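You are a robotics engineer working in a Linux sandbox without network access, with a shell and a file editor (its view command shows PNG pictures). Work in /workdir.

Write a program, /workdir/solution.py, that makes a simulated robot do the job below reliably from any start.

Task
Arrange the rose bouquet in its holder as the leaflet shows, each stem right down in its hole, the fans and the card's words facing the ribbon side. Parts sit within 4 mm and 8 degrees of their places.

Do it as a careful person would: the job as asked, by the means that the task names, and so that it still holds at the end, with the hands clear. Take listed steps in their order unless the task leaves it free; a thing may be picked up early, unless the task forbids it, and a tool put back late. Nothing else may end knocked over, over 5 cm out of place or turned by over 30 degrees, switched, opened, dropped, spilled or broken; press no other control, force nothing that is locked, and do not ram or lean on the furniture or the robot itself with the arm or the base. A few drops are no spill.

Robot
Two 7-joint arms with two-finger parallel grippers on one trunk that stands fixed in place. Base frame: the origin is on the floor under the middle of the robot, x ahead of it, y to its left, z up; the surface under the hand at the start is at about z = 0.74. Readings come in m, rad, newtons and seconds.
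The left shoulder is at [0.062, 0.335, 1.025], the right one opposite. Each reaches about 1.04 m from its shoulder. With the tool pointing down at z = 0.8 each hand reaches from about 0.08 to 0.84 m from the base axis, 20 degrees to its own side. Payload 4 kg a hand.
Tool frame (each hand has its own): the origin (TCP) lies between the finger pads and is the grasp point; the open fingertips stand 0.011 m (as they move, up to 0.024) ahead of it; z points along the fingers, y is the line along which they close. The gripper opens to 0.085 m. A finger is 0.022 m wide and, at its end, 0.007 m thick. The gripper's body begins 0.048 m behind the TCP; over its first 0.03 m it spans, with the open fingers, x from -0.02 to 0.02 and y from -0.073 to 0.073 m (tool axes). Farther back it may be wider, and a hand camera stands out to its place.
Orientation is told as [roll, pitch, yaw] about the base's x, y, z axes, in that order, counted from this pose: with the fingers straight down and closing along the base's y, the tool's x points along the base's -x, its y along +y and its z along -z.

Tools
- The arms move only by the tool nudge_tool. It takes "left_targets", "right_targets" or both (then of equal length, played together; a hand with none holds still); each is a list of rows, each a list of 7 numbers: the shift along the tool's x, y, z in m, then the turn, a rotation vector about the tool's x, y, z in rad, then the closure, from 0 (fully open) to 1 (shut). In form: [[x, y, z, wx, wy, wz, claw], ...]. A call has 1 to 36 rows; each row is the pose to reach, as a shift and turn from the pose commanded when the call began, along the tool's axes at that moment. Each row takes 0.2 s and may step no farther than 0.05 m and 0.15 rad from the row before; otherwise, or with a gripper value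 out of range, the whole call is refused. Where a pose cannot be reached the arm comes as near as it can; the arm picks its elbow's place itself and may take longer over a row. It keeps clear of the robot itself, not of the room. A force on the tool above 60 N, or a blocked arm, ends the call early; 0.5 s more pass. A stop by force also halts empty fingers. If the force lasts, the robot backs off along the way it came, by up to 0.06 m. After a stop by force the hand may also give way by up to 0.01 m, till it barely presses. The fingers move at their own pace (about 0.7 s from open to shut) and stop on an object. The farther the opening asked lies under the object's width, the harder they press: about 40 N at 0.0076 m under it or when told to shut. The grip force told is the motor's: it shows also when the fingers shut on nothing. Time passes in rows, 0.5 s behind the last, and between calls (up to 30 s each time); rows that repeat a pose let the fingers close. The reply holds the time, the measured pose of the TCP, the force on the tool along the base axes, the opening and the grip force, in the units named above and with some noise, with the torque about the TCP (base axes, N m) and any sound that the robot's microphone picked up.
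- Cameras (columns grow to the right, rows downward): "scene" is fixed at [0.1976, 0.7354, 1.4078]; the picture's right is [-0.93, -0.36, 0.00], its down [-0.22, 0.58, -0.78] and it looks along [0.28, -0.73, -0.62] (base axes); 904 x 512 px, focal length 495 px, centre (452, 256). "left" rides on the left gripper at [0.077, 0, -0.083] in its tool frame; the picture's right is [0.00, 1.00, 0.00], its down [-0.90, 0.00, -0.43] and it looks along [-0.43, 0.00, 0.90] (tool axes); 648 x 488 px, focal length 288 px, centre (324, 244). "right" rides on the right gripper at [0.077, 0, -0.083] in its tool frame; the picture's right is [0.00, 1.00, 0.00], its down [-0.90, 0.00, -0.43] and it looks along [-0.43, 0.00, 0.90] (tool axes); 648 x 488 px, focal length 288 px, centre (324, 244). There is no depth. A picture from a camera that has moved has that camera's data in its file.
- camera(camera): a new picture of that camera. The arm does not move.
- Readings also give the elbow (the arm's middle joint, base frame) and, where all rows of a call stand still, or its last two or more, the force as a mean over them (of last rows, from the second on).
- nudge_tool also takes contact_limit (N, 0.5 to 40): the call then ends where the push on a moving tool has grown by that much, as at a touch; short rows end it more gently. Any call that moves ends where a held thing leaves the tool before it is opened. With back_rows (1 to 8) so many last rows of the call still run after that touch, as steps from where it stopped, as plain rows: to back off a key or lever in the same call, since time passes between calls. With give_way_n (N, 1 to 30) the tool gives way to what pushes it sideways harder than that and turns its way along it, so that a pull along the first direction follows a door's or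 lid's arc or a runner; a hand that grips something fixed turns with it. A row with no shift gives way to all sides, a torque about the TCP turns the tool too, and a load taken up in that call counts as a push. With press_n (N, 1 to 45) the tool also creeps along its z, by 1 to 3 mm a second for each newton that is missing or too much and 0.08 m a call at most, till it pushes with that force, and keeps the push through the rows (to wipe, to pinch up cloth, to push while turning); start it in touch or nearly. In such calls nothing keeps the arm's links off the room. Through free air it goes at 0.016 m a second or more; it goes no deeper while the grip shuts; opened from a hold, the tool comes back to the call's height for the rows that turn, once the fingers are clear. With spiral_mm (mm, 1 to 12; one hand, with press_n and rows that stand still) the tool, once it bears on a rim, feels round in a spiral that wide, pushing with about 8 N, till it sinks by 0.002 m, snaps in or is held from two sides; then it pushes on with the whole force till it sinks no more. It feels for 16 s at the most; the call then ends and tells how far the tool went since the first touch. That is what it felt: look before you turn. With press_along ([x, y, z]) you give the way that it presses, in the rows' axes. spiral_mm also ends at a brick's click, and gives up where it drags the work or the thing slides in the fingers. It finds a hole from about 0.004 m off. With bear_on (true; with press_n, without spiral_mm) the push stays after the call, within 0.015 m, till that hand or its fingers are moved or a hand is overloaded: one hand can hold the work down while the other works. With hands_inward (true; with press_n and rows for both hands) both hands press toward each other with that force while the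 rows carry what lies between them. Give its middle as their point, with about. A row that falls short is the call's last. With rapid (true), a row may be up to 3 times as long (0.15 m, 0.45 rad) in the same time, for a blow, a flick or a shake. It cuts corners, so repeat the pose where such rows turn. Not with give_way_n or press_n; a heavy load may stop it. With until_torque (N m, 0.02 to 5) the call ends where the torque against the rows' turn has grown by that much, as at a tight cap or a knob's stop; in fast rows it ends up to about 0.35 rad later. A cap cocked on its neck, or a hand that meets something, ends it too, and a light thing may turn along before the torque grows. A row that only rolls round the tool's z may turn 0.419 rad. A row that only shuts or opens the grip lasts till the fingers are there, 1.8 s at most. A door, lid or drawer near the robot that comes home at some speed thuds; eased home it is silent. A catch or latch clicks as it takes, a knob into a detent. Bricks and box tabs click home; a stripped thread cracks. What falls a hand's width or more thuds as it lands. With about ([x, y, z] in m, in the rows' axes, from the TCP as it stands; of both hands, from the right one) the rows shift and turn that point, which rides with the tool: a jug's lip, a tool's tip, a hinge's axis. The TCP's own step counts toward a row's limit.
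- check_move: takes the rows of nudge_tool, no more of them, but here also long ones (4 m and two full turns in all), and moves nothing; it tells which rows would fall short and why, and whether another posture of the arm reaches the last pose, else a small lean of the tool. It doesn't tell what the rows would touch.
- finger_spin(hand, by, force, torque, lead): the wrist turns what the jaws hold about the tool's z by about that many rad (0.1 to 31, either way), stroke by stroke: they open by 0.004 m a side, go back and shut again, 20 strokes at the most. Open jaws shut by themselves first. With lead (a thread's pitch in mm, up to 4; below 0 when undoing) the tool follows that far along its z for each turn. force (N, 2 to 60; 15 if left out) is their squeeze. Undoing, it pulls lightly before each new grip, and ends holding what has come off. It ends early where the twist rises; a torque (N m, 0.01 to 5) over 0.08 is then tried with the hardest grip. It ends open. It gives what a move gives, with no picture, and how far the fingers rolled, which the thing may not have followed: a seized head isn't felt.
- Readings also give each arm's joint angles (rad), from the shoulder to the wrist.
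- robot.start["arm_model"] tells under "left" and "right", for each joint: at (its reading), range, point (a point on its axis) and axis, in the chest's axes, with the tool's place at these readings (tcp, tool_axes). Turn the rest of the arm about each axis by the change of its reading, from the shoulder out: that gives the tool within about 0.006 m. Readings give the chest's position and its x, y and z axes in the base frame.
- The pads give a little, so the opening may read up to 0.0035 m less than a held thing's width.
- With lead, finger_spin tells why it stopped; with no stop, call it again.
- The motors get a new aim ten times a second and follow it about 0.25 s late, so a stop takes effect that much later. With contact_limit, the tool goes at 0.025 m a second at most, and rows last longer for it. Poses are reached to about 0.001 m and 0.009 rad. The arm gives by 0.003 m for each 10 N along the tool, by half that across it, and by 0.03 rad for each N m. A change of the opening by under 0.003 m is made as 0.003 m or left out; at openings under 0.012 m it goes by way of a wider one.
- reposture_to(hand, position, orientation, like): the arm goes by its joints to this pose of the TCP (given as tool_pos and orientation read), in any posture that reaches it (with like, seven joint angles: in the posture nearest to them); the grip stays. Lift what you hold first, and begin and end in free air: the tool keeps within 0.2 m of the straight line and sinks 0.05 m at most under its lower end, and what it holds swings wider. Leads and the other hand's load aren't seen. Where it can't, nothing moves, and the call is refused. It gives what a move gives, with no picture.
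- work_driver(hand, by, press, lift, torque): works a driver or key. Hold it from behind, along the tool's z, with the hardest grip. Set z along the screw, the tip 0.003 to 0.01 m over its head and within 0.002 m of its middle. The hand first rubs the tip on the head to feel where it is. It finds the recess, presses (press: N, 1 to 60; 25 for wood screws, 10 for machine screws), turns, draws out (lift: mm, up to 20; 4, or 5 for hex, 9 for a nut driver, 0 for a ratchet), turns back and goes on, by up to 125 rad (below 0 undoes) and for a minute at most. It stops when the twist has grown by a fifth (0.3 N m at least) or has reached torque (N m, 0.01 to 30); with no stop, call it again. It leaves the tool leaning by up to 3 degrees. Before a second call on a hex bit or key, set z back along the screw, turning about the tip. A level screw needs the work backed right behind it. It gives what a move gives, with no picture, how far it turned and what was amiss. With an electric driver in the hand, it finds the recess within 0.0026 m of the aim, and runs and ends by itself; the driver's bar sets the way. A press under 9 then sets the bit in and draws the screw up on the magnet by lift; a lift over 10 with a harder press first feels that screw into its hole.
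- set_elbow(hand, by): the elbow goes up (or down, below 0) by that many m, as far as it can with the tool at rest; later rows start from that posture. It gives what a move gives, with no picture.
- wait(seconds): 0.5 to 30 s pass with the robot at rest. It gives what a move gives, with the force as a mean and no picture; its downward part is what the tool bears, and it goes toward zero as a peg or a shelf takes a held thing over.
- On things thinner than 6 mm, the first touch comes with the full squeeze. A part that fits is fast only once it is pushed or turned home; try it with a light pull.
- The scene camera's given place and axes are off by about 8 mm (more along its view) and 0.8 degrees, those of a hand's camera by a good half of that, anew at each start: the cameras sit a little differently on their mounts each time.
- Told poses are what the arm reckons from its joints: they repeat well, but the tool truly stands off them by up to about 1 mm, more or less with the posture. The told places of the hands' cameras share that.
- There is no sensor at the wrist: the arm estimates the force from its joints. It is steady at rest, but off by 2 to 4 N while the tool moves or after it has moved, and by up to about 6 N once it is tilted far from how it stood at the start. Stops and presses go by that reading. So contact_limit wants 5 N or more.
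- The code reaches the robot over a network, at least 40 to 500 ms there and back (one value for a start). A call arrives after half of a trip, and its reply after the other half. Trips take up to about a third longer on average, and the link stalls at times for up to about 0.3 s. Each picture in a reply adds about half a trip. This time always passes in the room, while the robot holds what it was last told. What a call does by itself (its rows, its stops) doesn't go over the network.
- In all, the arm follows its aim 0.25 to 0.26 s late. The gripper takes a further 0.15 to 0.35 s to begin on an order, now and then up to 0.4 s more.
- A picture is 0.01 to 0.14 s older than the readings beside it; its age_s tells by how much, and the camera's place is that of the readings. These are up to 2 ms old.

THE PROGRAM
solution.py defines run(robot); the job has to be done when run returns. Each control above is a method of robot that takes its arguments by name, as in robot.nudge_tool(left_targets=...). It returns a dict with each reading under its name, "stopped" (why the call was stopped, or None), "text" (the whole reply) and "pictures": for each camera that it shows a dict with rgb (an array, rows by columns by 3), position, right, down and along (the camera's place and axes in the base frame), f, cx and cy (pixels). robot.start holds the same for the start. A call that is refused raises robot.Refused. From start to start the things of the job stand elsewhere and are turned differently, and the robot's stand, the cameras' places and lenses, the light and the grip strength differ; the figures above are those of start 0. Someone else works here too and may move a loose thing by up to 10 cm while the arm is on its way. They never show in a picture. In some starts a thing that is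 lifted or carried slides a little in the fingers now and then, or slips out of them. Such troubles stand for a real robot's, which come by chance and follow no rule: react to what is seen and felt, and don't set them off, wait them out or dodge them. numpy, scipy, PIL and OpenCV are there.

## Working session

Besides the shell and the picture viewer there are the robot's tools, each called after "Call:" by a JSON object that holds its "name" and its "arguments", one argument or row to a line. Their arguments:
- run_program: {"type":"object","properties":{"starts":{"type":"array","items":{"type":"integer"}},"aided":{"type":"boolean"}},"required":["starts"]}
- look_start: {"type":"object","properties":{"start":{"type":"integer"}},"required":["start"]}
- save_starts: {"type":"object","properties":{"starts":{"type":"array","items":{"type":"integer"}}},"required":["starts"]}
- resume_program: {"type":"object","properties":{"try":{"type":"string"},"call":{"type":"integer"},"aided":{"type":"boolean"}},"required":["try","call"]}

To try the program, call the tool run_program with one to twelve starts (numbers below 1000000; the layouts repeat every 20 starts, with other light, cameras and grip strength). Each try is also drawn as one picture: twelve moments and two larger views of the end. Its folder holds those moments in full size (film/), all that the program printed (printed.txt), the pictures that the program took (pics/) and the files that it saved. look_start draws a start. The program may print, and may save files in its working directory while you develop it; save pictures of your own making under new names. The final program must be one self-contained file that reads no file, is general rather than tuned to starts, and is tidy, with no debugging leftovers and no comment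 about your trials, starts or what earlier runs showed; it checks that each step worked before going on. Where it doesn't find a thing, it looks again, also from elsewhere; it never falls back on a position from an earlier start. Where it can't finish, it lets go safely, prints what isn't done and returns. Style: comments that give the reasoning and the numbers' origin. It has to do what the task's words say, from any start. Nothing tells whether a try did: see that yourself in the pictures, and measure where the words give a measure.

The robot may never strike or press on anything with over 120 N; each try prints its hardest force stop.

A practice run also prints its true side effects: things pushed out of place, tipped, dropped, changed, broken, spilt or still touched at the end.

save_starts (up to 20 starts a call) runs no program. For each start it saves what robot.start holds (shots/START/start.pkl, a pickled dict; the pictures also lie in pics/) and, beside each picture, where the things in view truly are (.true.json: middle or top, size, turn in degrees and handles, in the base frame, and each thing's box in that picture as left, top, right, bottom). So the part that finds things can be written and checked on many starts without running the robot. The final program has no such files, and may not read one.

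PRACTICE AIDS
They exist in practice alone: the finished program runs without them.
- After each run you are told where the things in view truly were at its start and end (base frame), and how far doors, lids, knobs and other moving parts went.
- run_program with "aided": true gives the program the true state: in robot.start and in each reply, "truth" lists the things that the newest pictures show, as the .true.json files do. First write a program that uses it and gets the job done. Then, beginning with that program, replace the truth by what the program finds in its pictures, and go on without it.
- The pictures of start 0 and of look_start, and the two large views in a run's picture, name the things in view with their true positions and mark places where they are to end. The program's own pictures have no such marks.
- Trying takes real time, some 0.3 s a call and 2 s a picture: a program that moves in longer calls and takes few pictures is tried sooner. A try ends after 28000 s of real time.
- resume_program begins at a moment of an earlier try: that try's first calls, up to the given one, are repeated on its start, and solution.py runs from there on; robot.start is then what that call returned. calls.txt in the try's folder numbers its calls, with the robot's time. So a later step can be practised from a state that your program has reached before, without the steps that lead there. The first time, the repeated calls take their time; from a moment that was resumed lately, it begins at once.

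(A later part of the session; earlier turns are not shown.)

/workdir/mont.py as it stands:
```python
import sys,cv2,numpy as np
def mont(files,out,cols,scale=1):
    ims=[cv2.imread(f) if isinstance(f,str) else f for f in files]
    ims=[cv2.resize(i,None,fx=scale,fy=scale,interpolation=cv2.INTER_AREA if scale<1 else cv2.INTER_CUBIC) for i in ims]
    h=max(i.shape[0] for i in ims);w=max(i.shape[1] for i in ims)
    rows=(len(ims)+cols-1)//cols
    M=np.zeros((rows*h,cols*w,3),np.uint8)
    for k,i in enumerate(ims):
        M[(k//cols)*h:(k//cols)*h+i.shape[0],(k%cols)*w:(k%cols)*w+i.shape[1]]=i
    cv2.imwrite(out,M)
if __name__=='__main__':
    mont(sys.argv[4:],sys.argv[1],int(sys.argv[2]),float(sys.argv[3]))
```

View /workdir/tmp/a.png

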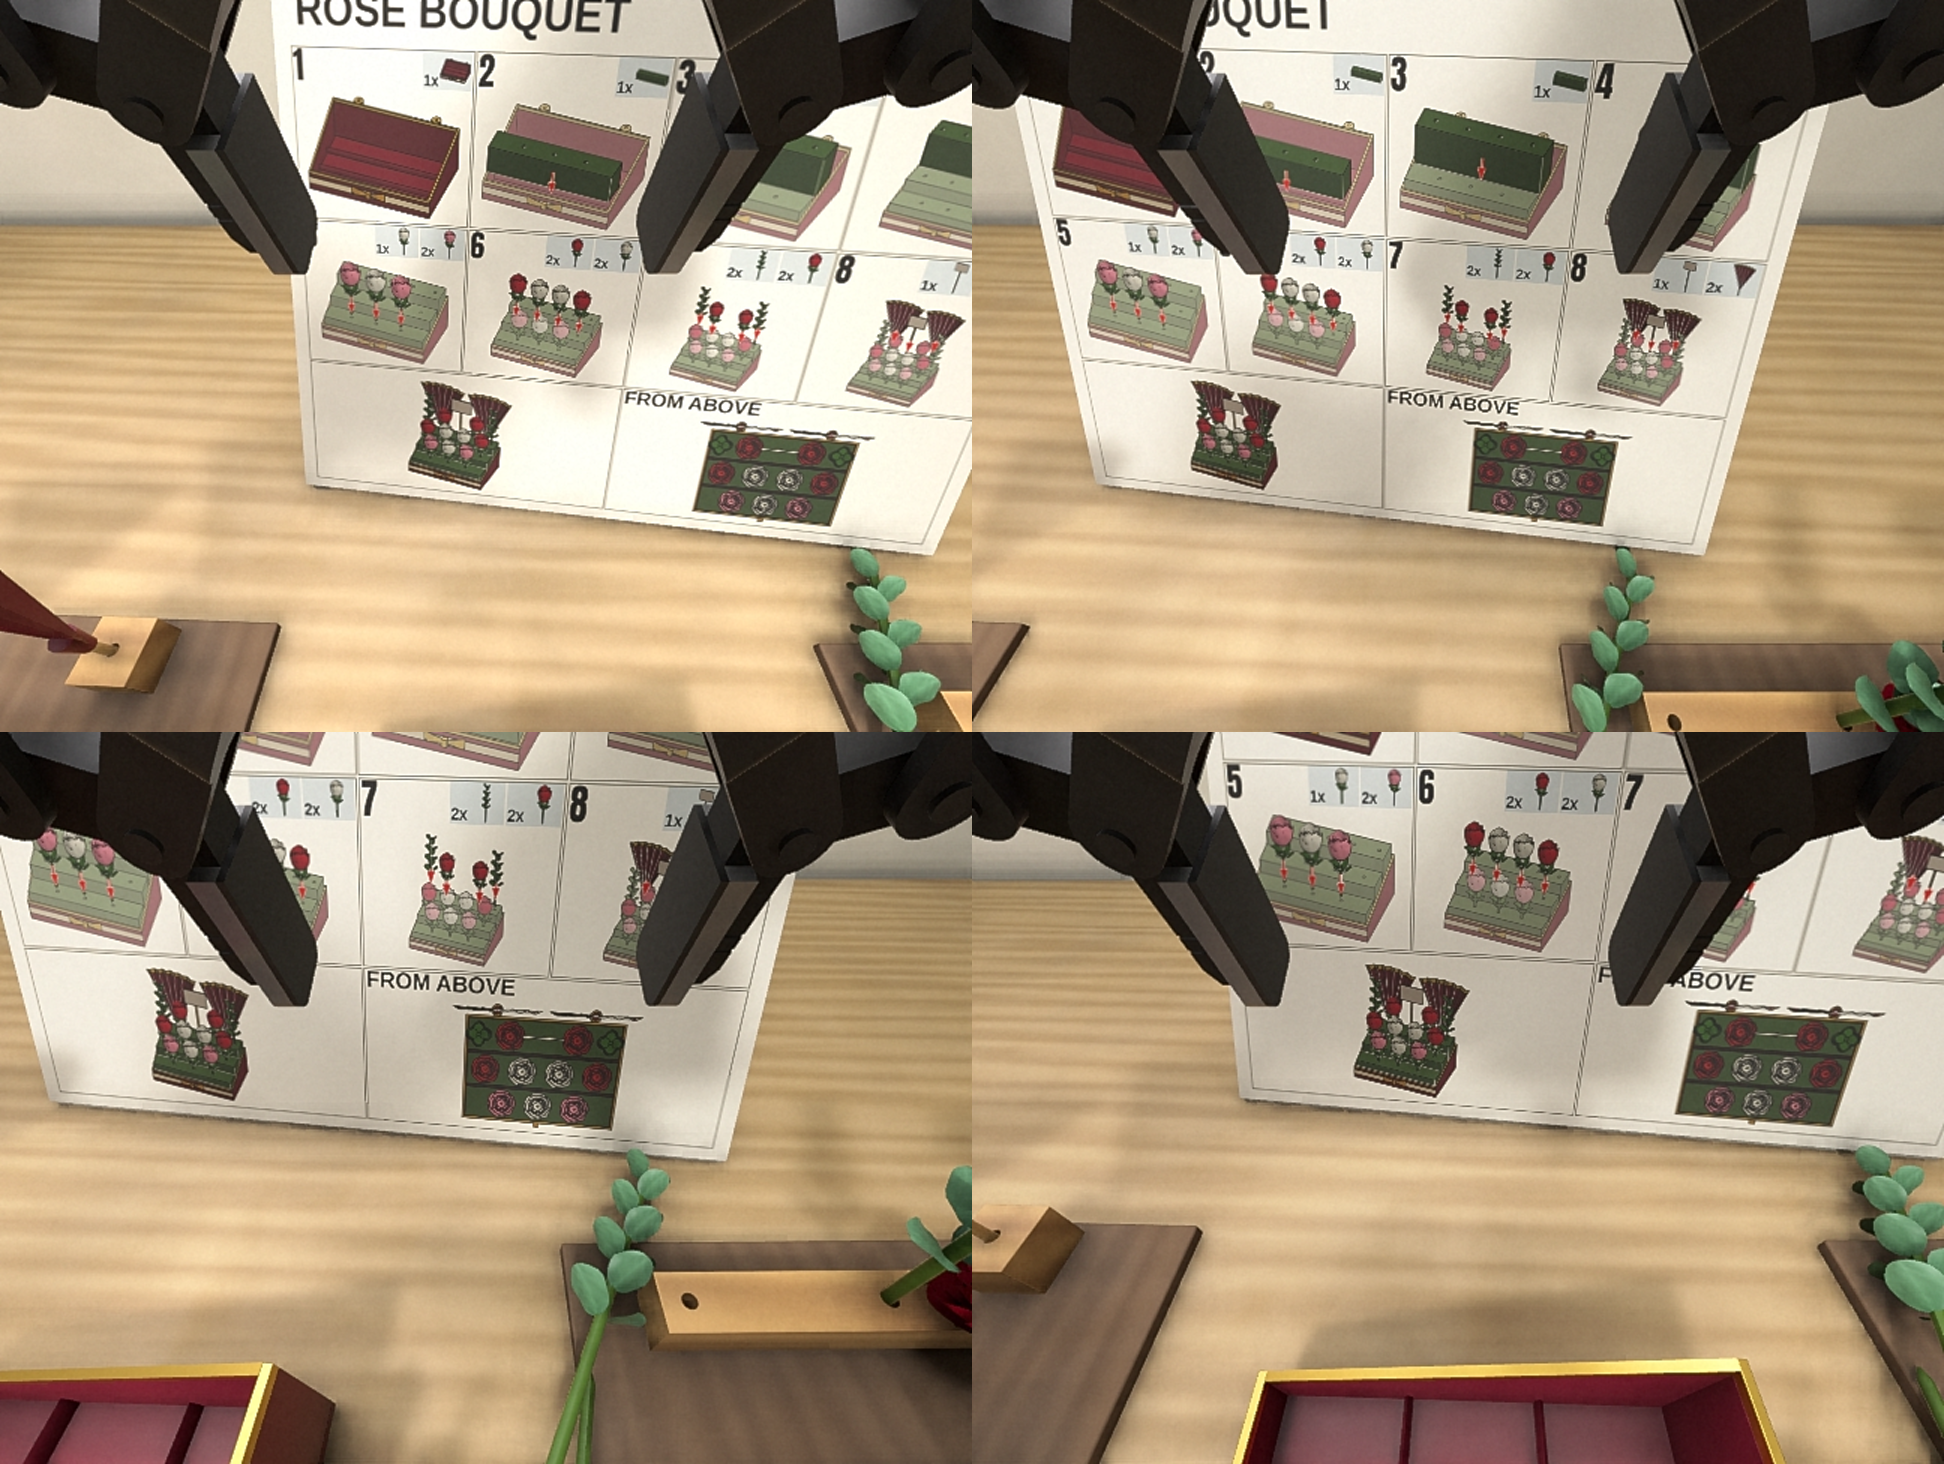

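View /workdir/runs/003_start0/film.png

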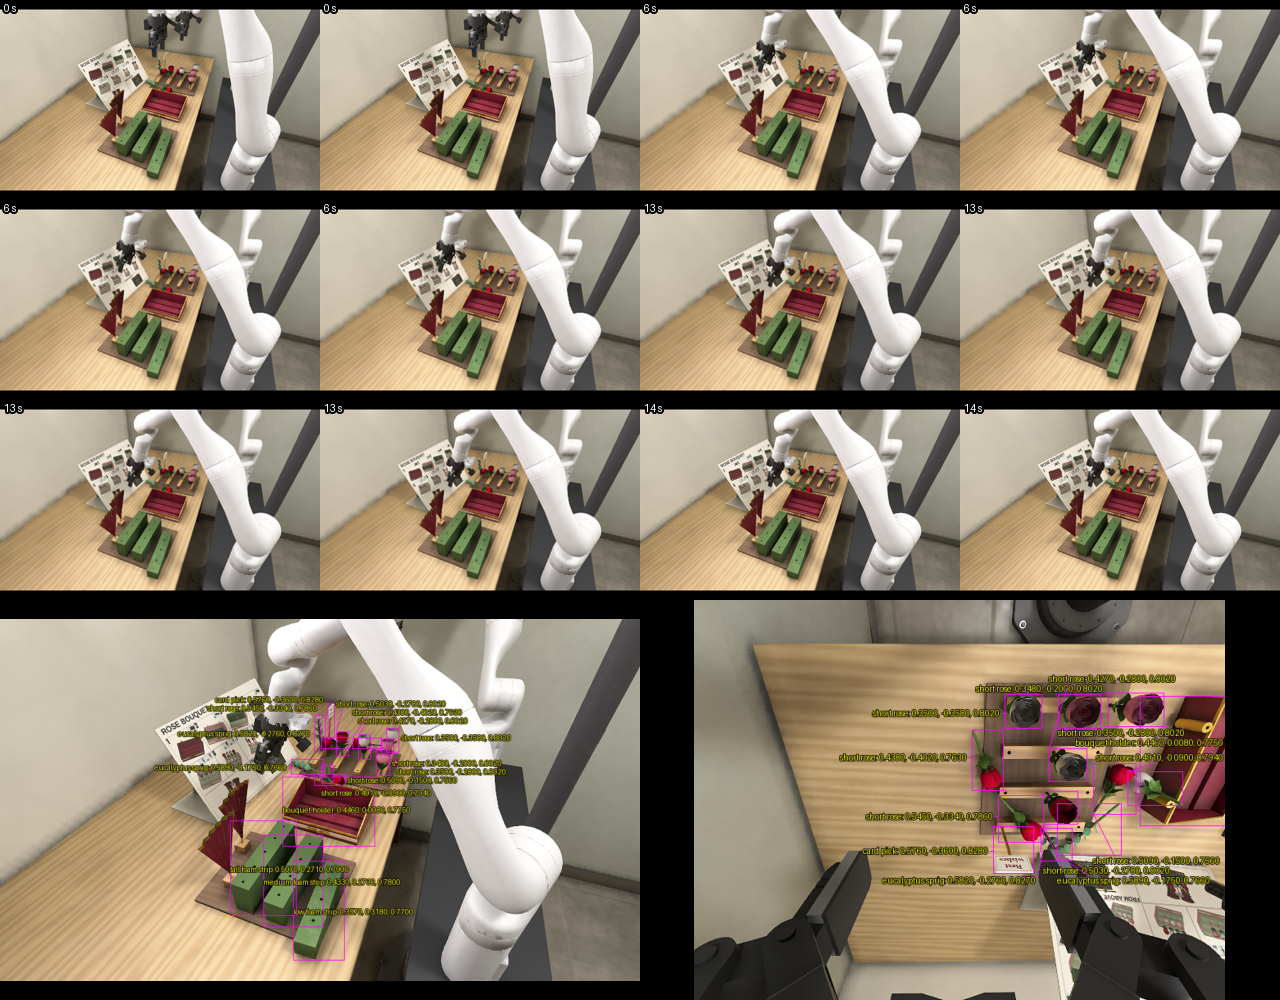

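```bash
cd /workdir
cat > dev.py <<'E'
import numpy as np, pickle, os, sys, time
from scipy.spatial.transform import Rotation as Rot
R0=np.diag([-1.,1,-1])
def ori(rpy): return Rot.from_euler('xyz',rpy).as_matrix()@R0
def rv(v): return Rot.from_rotvec(v).as_matrix()
CAM_P=np.array([0.077,0,-0.083])
CAM_A=np.array([-0.431,0,0.9023])
class Bot:
    def __init__(s,robot):
        s.r=robot; s.last=robot.start; s.claw={h:float(np.clip(1-robot.start[h+'_gripper_width']/0.0853,0,1)) for h in('left','right')}
        s.cmd={h:s.pose(h) for h in ('left','right')}; s.log=[]
    def pose(s,h): return np.array(s.last[h+'_tool_pos']),ori(s.last[h+'_orientation'])
    def go(s,h,p=None,R=None,claw=None,v=0.04,hold=1,**kw):
        p0,Ra=s.cmd[h]
        if p is None: p=p0
        if R is None: R=Ra
        if claw is not None: s.claw[h]=claw
        d=Ra.T@(np.array(p)-p0); w=Rot.from_matrix(Ra.T@R).as_rotvec()
        n=int(max(1,np.ceil(np.linalg.norm(d)/v),np.ceil(np.linalg.norm(w)/0.14)))
        rows=[[*map(float,d*k/n),*map(float,w*k/n),s.claw[h]] for k in list(range(1,n+1))+[n]*hold]
        s.last=s.r.nudge_tool(**{h+'_targets':rows},**kw)
        s.cmd[h]=(np.array(p,float),R)
        e=s.pose(h)
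        if s.last['stopped'] or np.linalg.norm(e[0]-p)>0.005:
            print('STOP/short',h,s.last['stopped'],np.round(e[0]-p,4),s.last['text'].split('chest axes')[-1][60:]); s.cmd[h]=e
        return s.last
    def look(s,h,target,dist,yaw,tilt=0.0,roll=0.):
        R=Rot.from_euler('z',yaw).as_matrix()@ori([roll,tilt,0])
        p=np.array(target)-R@(CAM_A*dist+CAM_P)
        s.go(h,p,R); return s.shot(h)
    def shot(s,h):
        r=s.r.camera(camera=h); pic=r['pictures'][h]
        s.log.append(dict(hand=h,pic=pic,read={k:v for k,v in s.last.items() if k!='pictures'},truth=r.get('truth')))
        return pic
    def save(s,name='log.pkl'): pickle.dump(s.log,open(name,'wb'))
    def show(s,h,tag=''):
        l=s.last; print(tag,'t',l['t'],'pos',l[h+'_tool_pos'],'ori',l[h+'_orientation'],'F',l[h+'_wrist_force'],'M',l[h+'_moment'],'w',l[h+'_gripper_width'],'g',l[h+'_grasp_force'],'q',l[h+'_joint angles'],l['stopped'])
E
cat > solution.py <<'E'
import sys; sys.path.insert(0,'/workdir')
from dev import *
def run(robot):
    b=Bot(robot); t0=time.time()
    b.go('right',[0.35,-0.45,1.1],ori([0,0,0]))
    S=[0.42,0.34,0.8]; H=[0.46,0.063,0.78]
    for tg,d,yaw,tilt in [(S,0.33,0,0.3),(S,0.3,0.8,0.2),(S,0.3,1.57,0.1),(S,0.3,-0.8,0.2),(S,0.3,-1.57,0.2),(S,0.22,-1.0,0.43),
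        (H,0.3,-1.57,0.0),(H,0.22,-1.57,-0.3),(H,0.22,-0.8,0.1),(H,0.22,0,0.43),(H,0.22,0,-0.2),(H,0.25,0.8,0.0),(H,0.25,1.57,-0.2),([0.56,0.34,0.88],0.28,0,-0.6),([0.56,0.34,0.88],0.3,-0.8,-0.6)]:
        b.look('left',tg,d,yaw,tilt); b.show('left',round(time.time()-t0,1))
    b.go('left',[0.3,0.5,1.1],ori([0,0,0]))
    K=[0.46,-0.26,0.8]
    for tg,d,yaw,tilt in [(K,0.35,0,0.3),(K,0.33,0.8,0.1),(K,0.33,1.57,0.0),(K,0.33,-0.8,0.1),(K,0.33,-1.57,0.0),(K,0.3,0,-0.3),(H,0.3,1.57,0.0),(H,0.3,0.8,0.0),(H,0.3,0,0.2),([0.58,-0.26,0.85],0.22,0,-0.5),([0.36,-0.26,0.82],0.17,0,-0.7),([0.35,-0.1,0.76],0.17,0,0.4)]:
        b.look('right',tg,d,yaw,tilt); b.show('right',round(time.time()-t0,1))
    b.save()
E
```

```text
(no output)
```

Call:
{"name": "run_program", "arguments": {
  "starts": [8]
}}

```text
start 8: the program ran to its end; ended at 71 s after 56 calls; force stops 0; side effects: none; picture: runs/004_start8/film.png
truly, at the start (base frame, m): bouquet holder middle [0.46, 0.063, 0.775], turned 10.0 degrees; low foam strip middle [0.343, 0.341, 0.77], turned -89.0 degrees; medium foam strip middle [0.417, 0.341, 0.78], turned -89.0 degrees; tall foam strip middle [0.491, 0.342, 0.79], turned -89.0 degrees; short rose middle [0.306, -0.166, 0.755], turned 21.0 degrees; short rose middle [0.353, -0.277, 0.802], turned -84.0 degrees; short rose middle [0.361, -0.354, 0.802], turned -84.0 degrees; short rose middle [0.369, -0.063, 0.756], turned 86.0 degrees; short rose middle [0.43, -0.269, 0.802], turned -84.0 degrees; short rose middle [0.438, -0.347, 0.802], turned -84.0 degrees; short rose middle [0.501, -0.185, 0.802], turned -84.0 degrees; short rose middle [0.51, -0.259, 0.802], turned -81.0 degrees; short rose middle [0.531, -0.27, 0.805], turned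 -59.0 degrees; eucalyptus sprig middle [0.58, -0.175, 0.827], turned -84.0 degrees; eucalyptus sprig middle [0.587, -0.253, 0.827], turned -84.0 degrees; card pick middle [0.59, -0.332, 0.828], turned -84.0 degrees
truly, at the end (base frame, m): bouquet holder middle [0.46, 0.063, 0.775], turned 10.0 degrees; low foam strip middle [0.343, 0.341, 0.77], turned -89.0 degrees; medium foam strip middle [0.417, 0.341, 0.78], turned -89.0 degrees; tall foam strip middle [0.491, 0.342, 0.79], turned -89.0 degrees; short rose middle [0.306, -0.166, 0.755], turned 21.0 degrees; short rose middle [0.353, -0.277, 0.802], turned -84.0 degrees; short rose middle [0.361, -0.354, 0.802], turned -84.0 degrees; short rose middle [0.369, -0.063, 0.756], turned 86.0 degrees; short rose middle [0.43, -0.269, 0.802], turned -84.0 degrees; short rose middle [0.438, -0.347, 0.802], turned -84.0 degrees; short rose middle [0.501, -0.185, 0.802], turned -84.0 degrees; short rose middle [0.51, -0.259, 0.802], turned -81.0 degrees; short rose middle [0.531, -0.27, 0.805], turned -59.0 degrees; eucalyptus sprig middle [0.58, -0.175, 0.827], turned -84.0 degrees; eucalyptus sprig middle [0.587, -0.253, 0.827], turned -84.0 degrees; card pick middle [0.59, -0.332, 0.828], turned -84.0 degrees
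9, 0.4476, 1.0044] ori [-0.006, -0.604, -0.794] F [-0.1, 0.4, 1.6] M [-0.05, -0.12, -0.11] w 0.0851 g 0.1 q [-1.112, 1.644, -2.578, 1.892, 1.292, 1.937, 3.061] None
20.5 t 42.2 pos [0.458, -0.2614, 1.0442] ori [-0.001, 0.302, -0.002] F [-0.2, -1.0, -0.3] M [0.19, 0.03, 0.02] w 0.0851 g 0.0 q [-0.442, 0.719, -1.176, 1.285, 0.471, 1.782, 2.477] None
22.0 t 45.1 pos [0.4301, -0.2917, 1.0203] ori [0.002, 0.102, 0.801] F [0.5, 1.4, -0.7] M [-0.03, 0.09, -0.02] w 0.0851 g 0.1 q [-0.709, 0.756, -1.595, 1.642, 0.742, 1.635, 3.012] None
STOP/short right None [-0.0161  0.0166  0.0013] 
22.9 t 46.7 pos [0.4438, -0.3086, 1.0161] ori [0.009, 0.049, 1.183] F [0.9, 0.7, 0.6] M [-0.14, 0.11, 0.1] w 0.0851 g 0.1 q [-0.616, 1.182, -2.082, 1.663, 1.079, 2.049, 3.061] None
24.3 t 50.6 pos [0.4298, -0.2279, 1.0208] ori [-0.002, 0.095, -0.799] F [-0.1, 0.0, 0.0] M [0.05, -0.32, 0.05] w 0.0851 g 0.0 q [-0.653, 0.709, -1.531, 1.635, 0.618, 1.484, 1.421] None
25.2 t 52.8 pos [0.4604, -0.1939, 1.0161] ori [0.002, -0.002, -1.573] F [-1.1, 0.5, -0.6] M [-0.11, -0.16, 0.0] w 0.0851 g 0.0 q [-0.421, 0.574, -1.22, 1.571, 0.55, 1.382, 0.717] None
26.9 t 56.1 pos [0.3548, -0.2599, 0.9649] ori [0.0, -0.305, -0.002] F [-0.8, -0.4, -0.9] M [0.32, -0.17, 0.22] w 0.0851 g 0.1 q [-0.958, 0.688, -1.963, 2.267, 0.983, 1.204, 1.689] None
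STOP/short right None [-0.0031 -0.0074 -0.0003] 
28.5 t 59.6 pos [0.4569, 0.0033, 0.9674] ori [-0.005, -0.007, 1.522] F [-0.5, 1.8, 0.0] M [-0.18, -0.19, 0.2] w 0.0851 g 0.1 q [0.171, 1.339, -2.016, 1.344, 1.433, 2.042, 3.065] None
29.7 t 61.7 pos [0.4232, 0.0252, 0.9679] ori [-0.005, -0.001, 0.8] F [0.2, 1.0, -1.3] M [-0.05, 0.0, 0.03] w 0.0851 g 0.1 q [0.157, 1.094, -1.642, 1.372, 1.117, 1.726, 2.361] None
30.7 t 63.9 pos [0.4458, 0.0621, 0.9751] ori [0.002, 0.198, 0.0] F [-1.1, 0.5, 0.4] M [-0.08, -0.19, -0.09] w 0.0851 g 0.2 q [0.286, 1.114, -1.482, 0.983, 0.946, 1.801, 1.815] None
31.8 t 66.6 pos [0.5083, -0.2606, 0.9437] ori [0.0, -0.501, 0.0] F [-0.6, 2.6, -1.6] M [-0.11, -0.3, -0.02] w 0.0851 g 0.1 q [-0.726, 0.951, -1.716, 2.124, 1.478, 1.299, 1.639] None
STOP/short right None [ 0.0939 -0.0001  0.0333] 
32.9 t 68.2 pos [0.4114, -0.2601, 0.9095] ori [0.0, -0.608, -0.004] F [0.3, 1.7, -1.6] M [0.07, -0.03, 0.09] w 0.0851 g 0.0 q [-0.665, 0.843, -1.731, 2.532, 1.616, 1.281, 1.112] None
34.2 t 70.8 pos [0.3801, -0.1007, 0.8231] ori [0.0, 0.403, 0.0] F [0.0, -1.0, 0.8] M [0.3, -0.16, 0.0] w 0.0851 g 0.0 q [-0.171, 1.3, -1.447, 1.623, 0.906, 1.508, 1.763] None
```

```bash
cd /workdir; ls runs; cut -c1-260 runs/004*/printed.txt
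```

```text
002_start1
003_start0
004_start8
1.7 t 4.8 pos [0.4212, 0.3398, 1.0242] ori [0.0, 0.298, 0.005] F [0.2, -2.5, 1.8] M [0.27, -0.25, -0.21] w 0.0851 g 0.1 q [-0.394, 0.431, -0.553, 1.496, 0.176, 1.574, 2.96] None
2.9 t 6.9 pos [0.4104, 0.33, 0.9943] ori [0.002, 0.2, 0.806] F [-0.3, -1.2, 1.4] M [0.23, 0.0, 0.02] w 0.0851 g 0.1 q [-0.433, 0.298, -0.412, 1.73, -0.023, 1.281, 2.37] None
3.9 t 9.0 pos [0.4202, 0.3062, 0.9919] ori [0.004, 0.1, 1.575] F [0.0, 0.0, 0.9] M [-0.13, -0.01, -0.09] w 0.0851 g 0.1 q [-0.279, 0.206, -0.307, 1.829, -0.044, 1.119, 1.566] None
5.4 t 13.5 pos [0.4104, 0.3502, 0.9939] ori [0.0, 0.201, -0.799] F [1.3, -1.7, 3.0] M [0.33, -0.2, -0.15] w 0.0851 g 0.0 q [-0.799, 0.794, -1.576, 1.719, 0.784, 1.67, 3.06] None
STOP/short left None [-0.0059 -0.0039 -0.0008] 
6.4 t 15.1 pos [0.4141, 0.3501, 0.9935] ori [0.003, 0.197, -1.178] F [-1.2, -2.0, 1.0] M [0.37, -0.22, 0.01] w 0.0851 g 0.1 q [-0.681, 1.143, -1.984, 1.772, 1.035, 2.047, 3.058] None
7.3 t 16.7 pos [0.4366, 0.3137, 0.9121] ori [-0.001, 0.429, -1.0] F [1.9, -0.8, 1.3] M [0.11, 0.17, -0.14] w 0.0851 g 0.0 q [-0.435, 1.103, -1.503, 1.665, 1.025, 1.89, 2.944] None
STOP/short left None [-0.0057  0.0303 -0.0094] 
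8.4 t 18.8 pos [0.4543, 0.1456, 0.9583] ori [-0.016, 0.068, -1.482] F [-0.8, 0.9, 0.4] M [-0.08, 0.02, -0.31] w 0.0851 g 0.1 q [-0.164, 1.318, -2.007, 1.6, 1.258, 2.051, 3.06] None
STOP/short left None [-0.0032  0.0095  0.0244] 
9.3 t 20.2 pos [0.4568, 0.1237, 0.9095] ori [-0.005, -0.178, -1.538] F [1.6, -1.6, 0.0] M [0.16, 0.26, -0.08] w 0.0851 g 0.0 q [-0.185, 1.602, -2.238, 1.777, 1.459, 2.051, 3.063] None
10.3 t 22.4 pos [0.4559, 0.0685, 0.8974] ori [0.002, 0.098, -0.799] F [0.5, 0.2, 0.3] M [0.07, 0.06, -0.15] w 0.0851 g 0.0 q [-0.038, 1.25, -1.667, 1.503, 1.192, 1.759, 2.433] None
11.7 t 24.7 pos [0.4919, 0.0639, 0.8923] ori [-0.002, 0.433, 0.007] F [-1.4, -2.2, -0.6] M [0.41, -0.2, -0.04] w 0.0851 g 0.0 q [0.014, 1.29, -1.473, 1.023, 0.897, 1.843, 2.035] None
12.7 t 26.6 pos [0.4199, 0.0633, 0.8895] ori [0.002, -0.201, 0.005] F [1.3, -1.5, -0.2] M [0.21, 0.08, -0.12] w 0.0851 g 0.0 q [-0.07, 0.972, -1.466, 1.878, 1.216, 1.349, 1.386] None
13.8 t 28.8 pos [0.4391, 0.0412, 0.9229] ori [-0.002, 0.0, 0.805] F [0.0, -0.3, 0.9] M [-0.09, -0.17, -0.3] w 0.0851 g 0.2 q [-0.03, 0.946, -1.374, 1.567, 0.937, 1.412, 0.915] None
15.1 t 31.0 pos [0.4605, 0.0047, 0.9136] ori [0.0, -0.201, 1.574] F [0.2, -1.5, 0.4] M [0.21, -0.18, 0.03] w 0.0851 g 0.0 q [0.284, 0.949, -1.077, 1.272, 0.869, 1.567, 0.246] None
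16.6 t 34.5 pos [0.427, 0.3409, 0.9951] ori [-0.005, -0.604, 0.007] F [1.7, -2.5, 1.0] M [0.08, 0.16, 0.0] w 0.0851 g 0.1 q [-1.143, 0.969, -2.154, 2.342, 1.36, 1.391, 1.705] None
18.0 t 36.9 pos [0.4549, 0.4476, 1.0044] ori [-0.006, -0.604, -0.794] F [-0.1, 0.4, 1.6] M [-0.05, -0.12, -0.11] w 0.0851 g 0.1 q [-1.112, 1.644, -2.578, 1.892, 1.292, 1.937, 3.061] None
20.5 t 42.2 pos [0.458, -0.2614, 1.0442] ori [-0.001, 0.302, -0.002] F [-0.2, -1.0, -0.3] M [0.19, 0.03, 0.02] w 0.0851 g 0.0 q [-0.442, 0.719, -1.176, 1.285, 0.471, 1.782, 2.477] None
22.0 t 45.1 pos [0.4301, -0.2917, 1.0203] ori [0.002, 0.102, 0.801] F [0.5, 1.4, -0.7] M [-0.03, 0.09, -0.02] w 0.0851 g 0.1 q [-0.709, 0.756, -1.595, 1.642, 0.742, 1.635, 3.012] None
STOP/short right None [-0.0161  0.0166  0.0013] 
22.9 t 46.7 pos [0.4438, -0.3086, 1.0161] ori [0.009, 0.049, 1.183] F [0.9, 0.7, 0.6] M [-0.14, 0.11, 0.1] w 0.0851 g 0.1 q [-0.616, 1.182, -2.082, 1.663, 1.079, 2.049, 3.061] None
24.3 t 50.6 pos [0.4298, -0.2279, 1.0208] ori [-0.002, 0.095, -0.799] F [-0.1, 0.0, 0.0] M [0.05, -0.32, 0.05] w 0.0851 g 0.0 q [-0.653, 0.709, -1.531, 1.635, 0.618, 1.484, 1.421] None
25.2 t 52.8 pos [0.4604, -0.1939, 1.0161] ori [0.002, -0.002, -1.573] F [-1.1, 0.5, -0.6] M [-0.11, -0.16, 0.0] w 0.0851 g 0.0 q [-0.421, 0.574, -1.22, 1.571, 0.55, 1.382, 0.717] None
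26.9 t 56.1 pos [0.3548, -0.2599, 0.9649] ori [0.0, -0.305, -0.002] F [-0.8, -0.4, -0.9] M [0.32, -0.17, 0.22] w 0.0851 g 0.1 q [-0.958, 0.688, -1.963, 2.267, 0.983, 1.204, 1.689] None
STOP/short right None [-0.0031 -0.0074 -0.0003] 
28.5 t 59.6 pos [0.4569, 0.0033, 0.9674] ori [-0.005, -0.007, 1.522] F [-0.5, 1.8, 0.0] M [-0.18, -0.19, 0.2] w 0.0851 g 0.1 q [0.171, 1.339, -2.016, 1.344, 1.433, 2.042, 3.065] None
29.7 t 61.7 pos [0.4232, 0.0252, 0.9679] ori [-0.005, -0.001, 0.8] F [0.2, 1.0, -1.3] M [-0.05, 0.0, 0.03] w 0.0851 g 0.1 q [0.157, 1.094, -1.642, 1.372, 1.117, 1.726, 2.361] None
30.7 t 63.9 pos [0.4458, 0.0621, 0.9751] ori [0.002, 0.198, 0.0] F [-1.1, 0.5, 0.4] M [-0.08, -0.19, -0.09] w 0.0851 g 0.2 q [0.286, 1.114, -1.482, 0.983, 0.946, 1.801, 1.815] None
31.8 t 66.6 pos [0.5083, -0.2606, 0.9437] ori [0.0, -0.501, 0.0] F [-0.6, 2.6, -1.6] M [-0.11, -0.3, -0.02] w 0.0851 g 0.1 q [-0.726, 0.951, -1.716, 2.124, 1.478, 1.299, 1.639] None
STOP/short right None [ 0.0939 -0.0001  0.0333] 
32.9 t 68.2 pos [0.4114, -0.2601, 0.9095] ori [0.0, -0.608, -0.004] F [0.3, 1.7, -1.6] M [0.07, -0.03, 0.09] w 0.0851 g 0.0 q [-0.665, 0.843, -1.731, 2.532, 1.616, 1.281, 1.112] None
34.2 t 70.8 pos [0.3801, -0.1007, 0.8231] ori [0.0, 0.403, 0.0] F [0.0, -1.0, 0.8] M [0.3, -0.16, 0.0] w 0.0851 g 0.0 q [-0.171, 1.3, -1.447, 1.623, 0.906, 1.508, 1.763] None
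```

```bash
cd /workdir; python3 - <<'E'
import pickle
from mont import mont
L=pickle.load(open('runs/004_start8/log.pkl','rb'))
im=lambda i:L[i]['pic']['rgb'][::-1,::-1,::-1]
mont([im(i) for i in (5,7,9,10,12,13)],'tmp/a.png',3,1)
mont([im(i) for i in (15,19,20,24,25,26)],'tmp/b.png',3,1)
E
```

```text
(no output)
```

View /workdir/tmp/a.png

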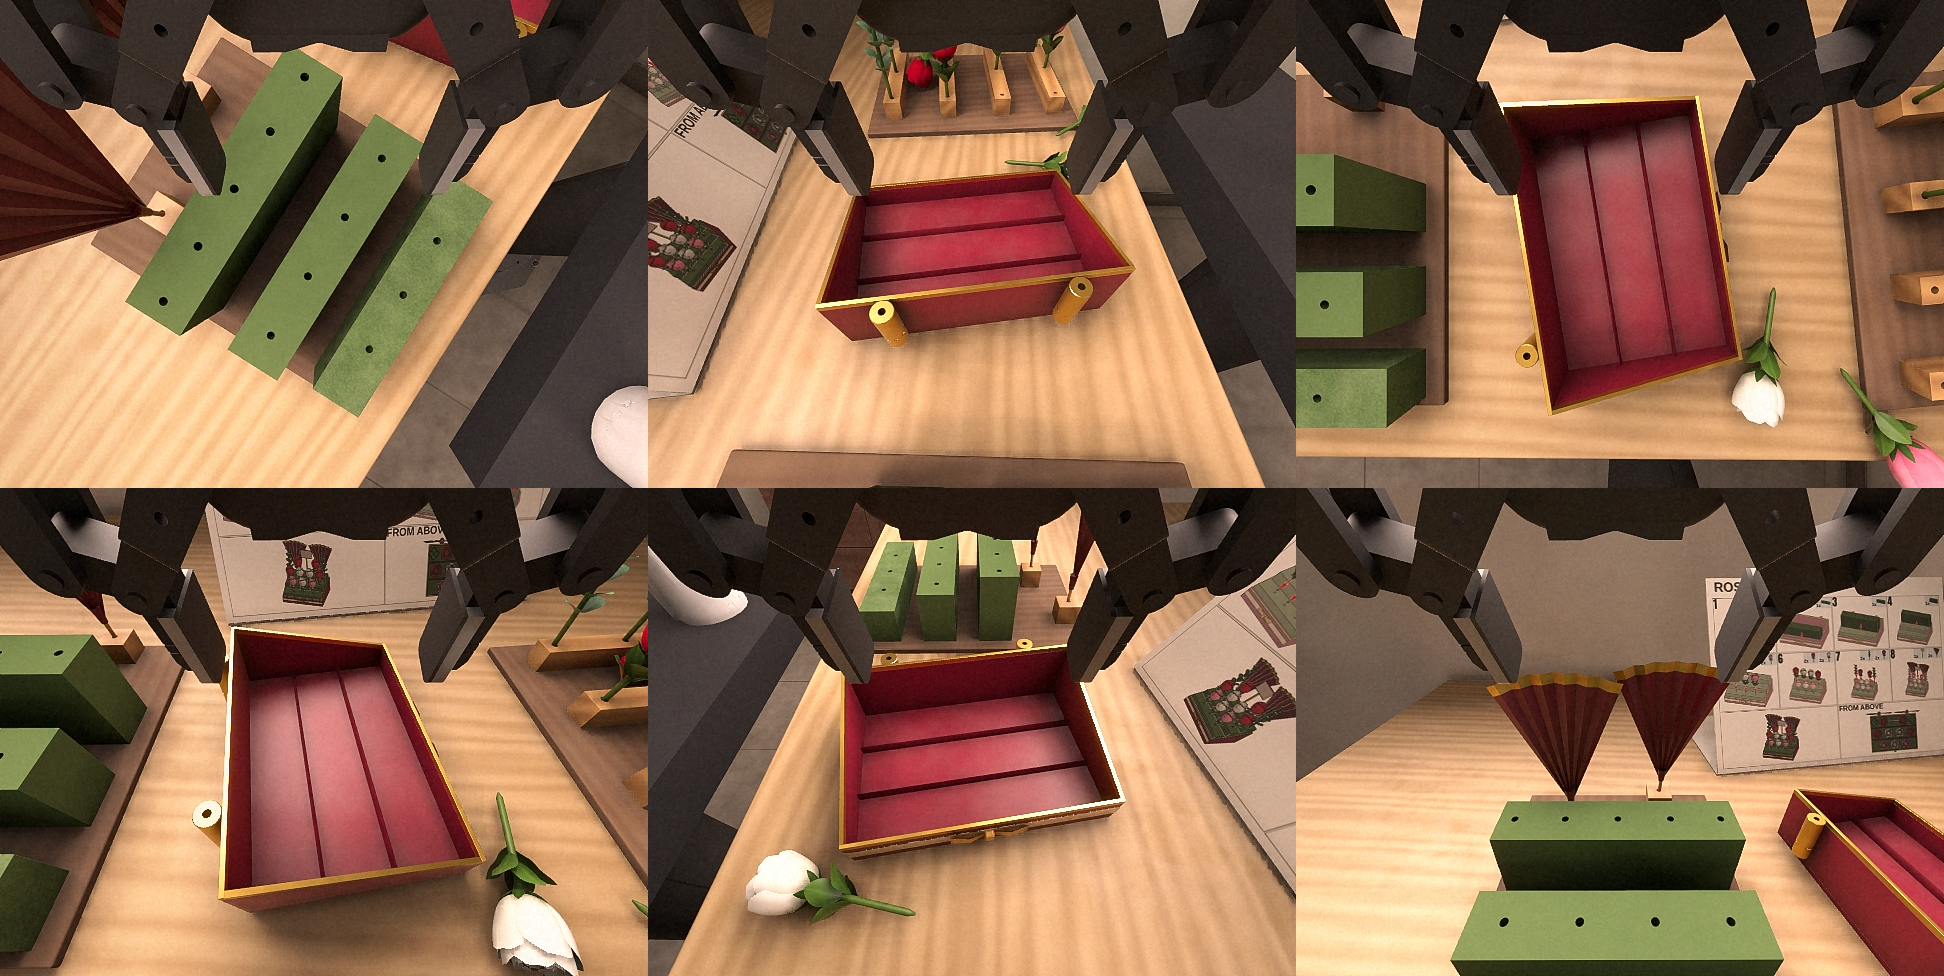

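View /workdir/tmp/b.png

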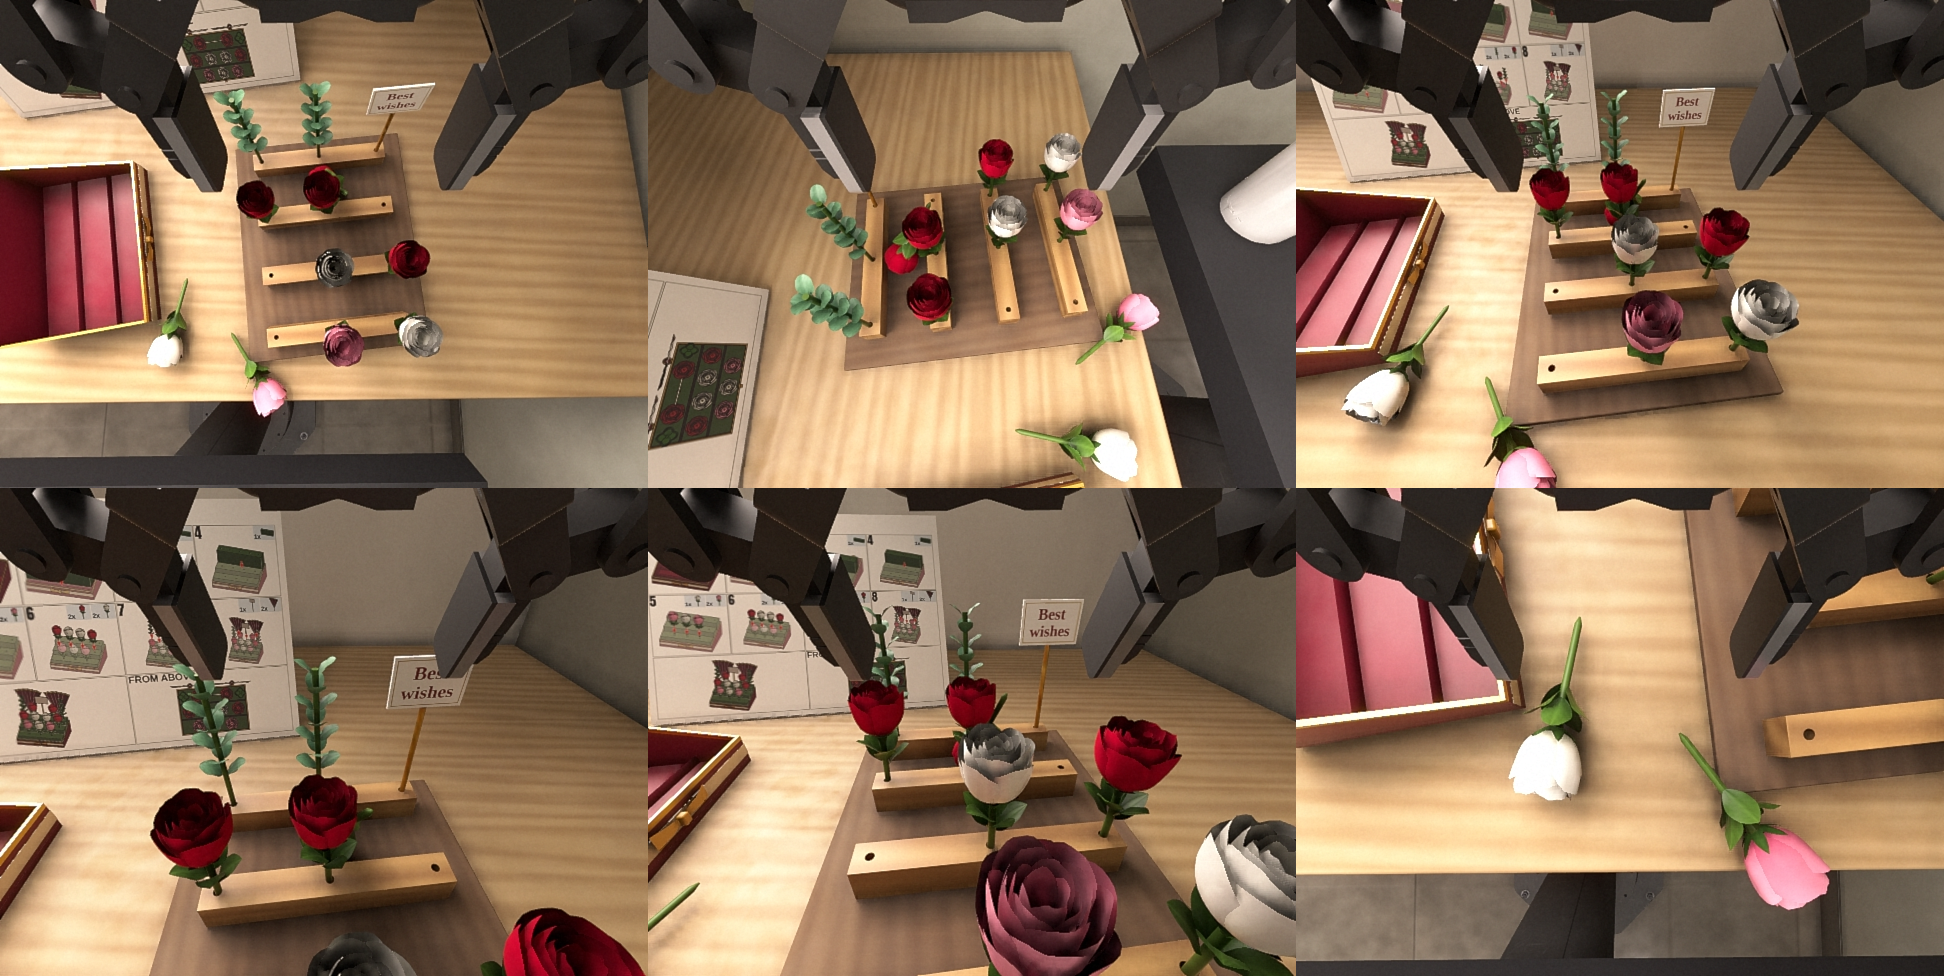

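```bash
cd /workdir; cat > calib_test.py <<'E'
import pickle,cv2,numpy as np,sys,time
from scipy.optimize import least_squares
from scipy.spatial.transform import Rotation as Rot
from dev import ori
L=pickle.load(open(sys.argv[1],'rb'))
def cam(p): return np.array(p['position']),np.stack([p['right'],p['down'],p['along']],1)
sift=cv2.SIFT_create(1500,contrastThreshold=0.02)
out={}
for h in('left','right'):
    V=[l for l in L if l['hand']==h]
    l=V[0];c,R=cam(l['pic']);Rt=ori(l['read'][h+'_orientation'])
    print(h,'cam in tool',Rt.T@(c-l['read'][h+'_tool_pos']),(Rt.T@R).round(4).tolist(),l['pic']['f'])
    mask=np.full((488,648),255,np.uint8)
    cv2.fillPoly(mask,[np.array([[0,350],[130,330],[180,285],[235,285],[225,430],[423,430],[413,285],[470,285],[520,330],[648,350],[648,488],[0,488]])],0)
    F=[]
    for l in V:
        k,d=sift.detectAndCompute(cv2.cvtColor(l['pic']['rgb'],cv2.COLOR_RGB2GRAY),mask)
        F.append((np.array([q.pt for q in k])+0.5,d))
    bf=cv2.BFMatcher()
    I=[];J=[];A=[];B=[]
    for i in range(len(V)):
        for j in range(i):
            m=[a for a,b in bf.knnMatch(F[i][1],F[j][1],k=2) if a.distance<0.7*b.distance]
            for a in m: I.append(i);J.append(j);A.append(F[i][0][a.queryIdx]);B.append(F[j][0][a.trainIdx])
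    I,J,A,B=map(np.array,(I,J,A,B))
    C=np.array([cam(l['pic'])[0] for l in V]);RR=np.array([cam(l['pic'])[1] for l in V]);f=V[0]['pic']['f']
    def res(x,sel=slice(None)):
        R=RR@Rot.from_rotvec(x[3:6]).as_matrix(); c=C+RR@x[:3]
        ff=f*(1+x[6]) if len(x)>6 else f
        def ray(P,K):
            n=(P-[324,244])/ff
            if len(x)>7: n=n*(1+x[7]*(n**2).sum(1,keepdims=True))
            return np.einsum('nij,nj->ni',R[K],np.c_[n,np.ones(len(n))])
        a=ray(A[sel],I[sel]);b=ray(B[sel],J[sel]);t=c[I[sel]]-c[J[sel]]
        na=np.cross(t,b);nb=np.cross(t,a)
        return f*(a*na).sum(1)/np.sqrt((na**2).sum(1)+(nb**2).sum(1)+1e-12)
    for n in (6,7,8):
        x=np.zeros(n)
        for s in(5,1,0.4):
            x=least_squares(res,x,loss='cauchy',f_scale=s,x_scale=0.01).x
        r=res(x);print(len(r),(abs(r)<1.5).sum(),np.median(abs(r[abs(r)<2])).round(3),(x[:3]*1000).round(2),np.degrees(x[3:6]).round(3),x[6:].round(4))
        if n==6: out[h]=x
pickle.dump(out,open(sys.argv[1].replace('log','cal'),'wb'))
E
time python3 calib_test.py runs/004_start8/log.pkl
```

```text
left cam in tool [ 0.0762284   0.000443   -0.08266194] [[0.0004, -0.9038, -0.428], [1.0, 0.0002, 0.0006], [-0.0005, -0.428, 0.9038]] 288.1
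2346 793 0.314 [-1.56  1.15 -6.93] [0.419 0.228 0.108] []
2346 2346 0.0 [ 1.48838911e+08  2.35937629e+07 -6.88797227e+07] [-22.305 -64.125  49.92 ] [476033.8826]
2346 2346 0.0 [ 1.40259253e+08  3.56505669e+07 -3.77146445e+08] [ 18.187 -13.568 -77.096] [ 9.42362916e+05 -1.87419000e+01]
right cam in tool [ 0.07692399  0.00031941 -0.0831855 ] [[0.0009, -0.9032, -0.4292], [1.0, 0.0014, -0.0006], [0.0012, -0.4292, 0.9032]] 288.1
2015 849 0.252 [ 2.95 -0.49  2.4 ] [-0.113 -0.037  0.586] []
2015 2015 0.0 [-5.77446331e+07 -1.86999635e+08 -3.27555016e+08] [-30.327   5.991 -11.681] [887341.5191]
2015 2015 0.0 [-5.84874546e+07 -1.89169355e+08 -3.31502738e+08] [-30.318   5.995 -11.7  ] [ 8.97770097e+05 -9.93130000e+00]
real	0m26.522s
user	0m51.361s
sys	0m0.350s
```

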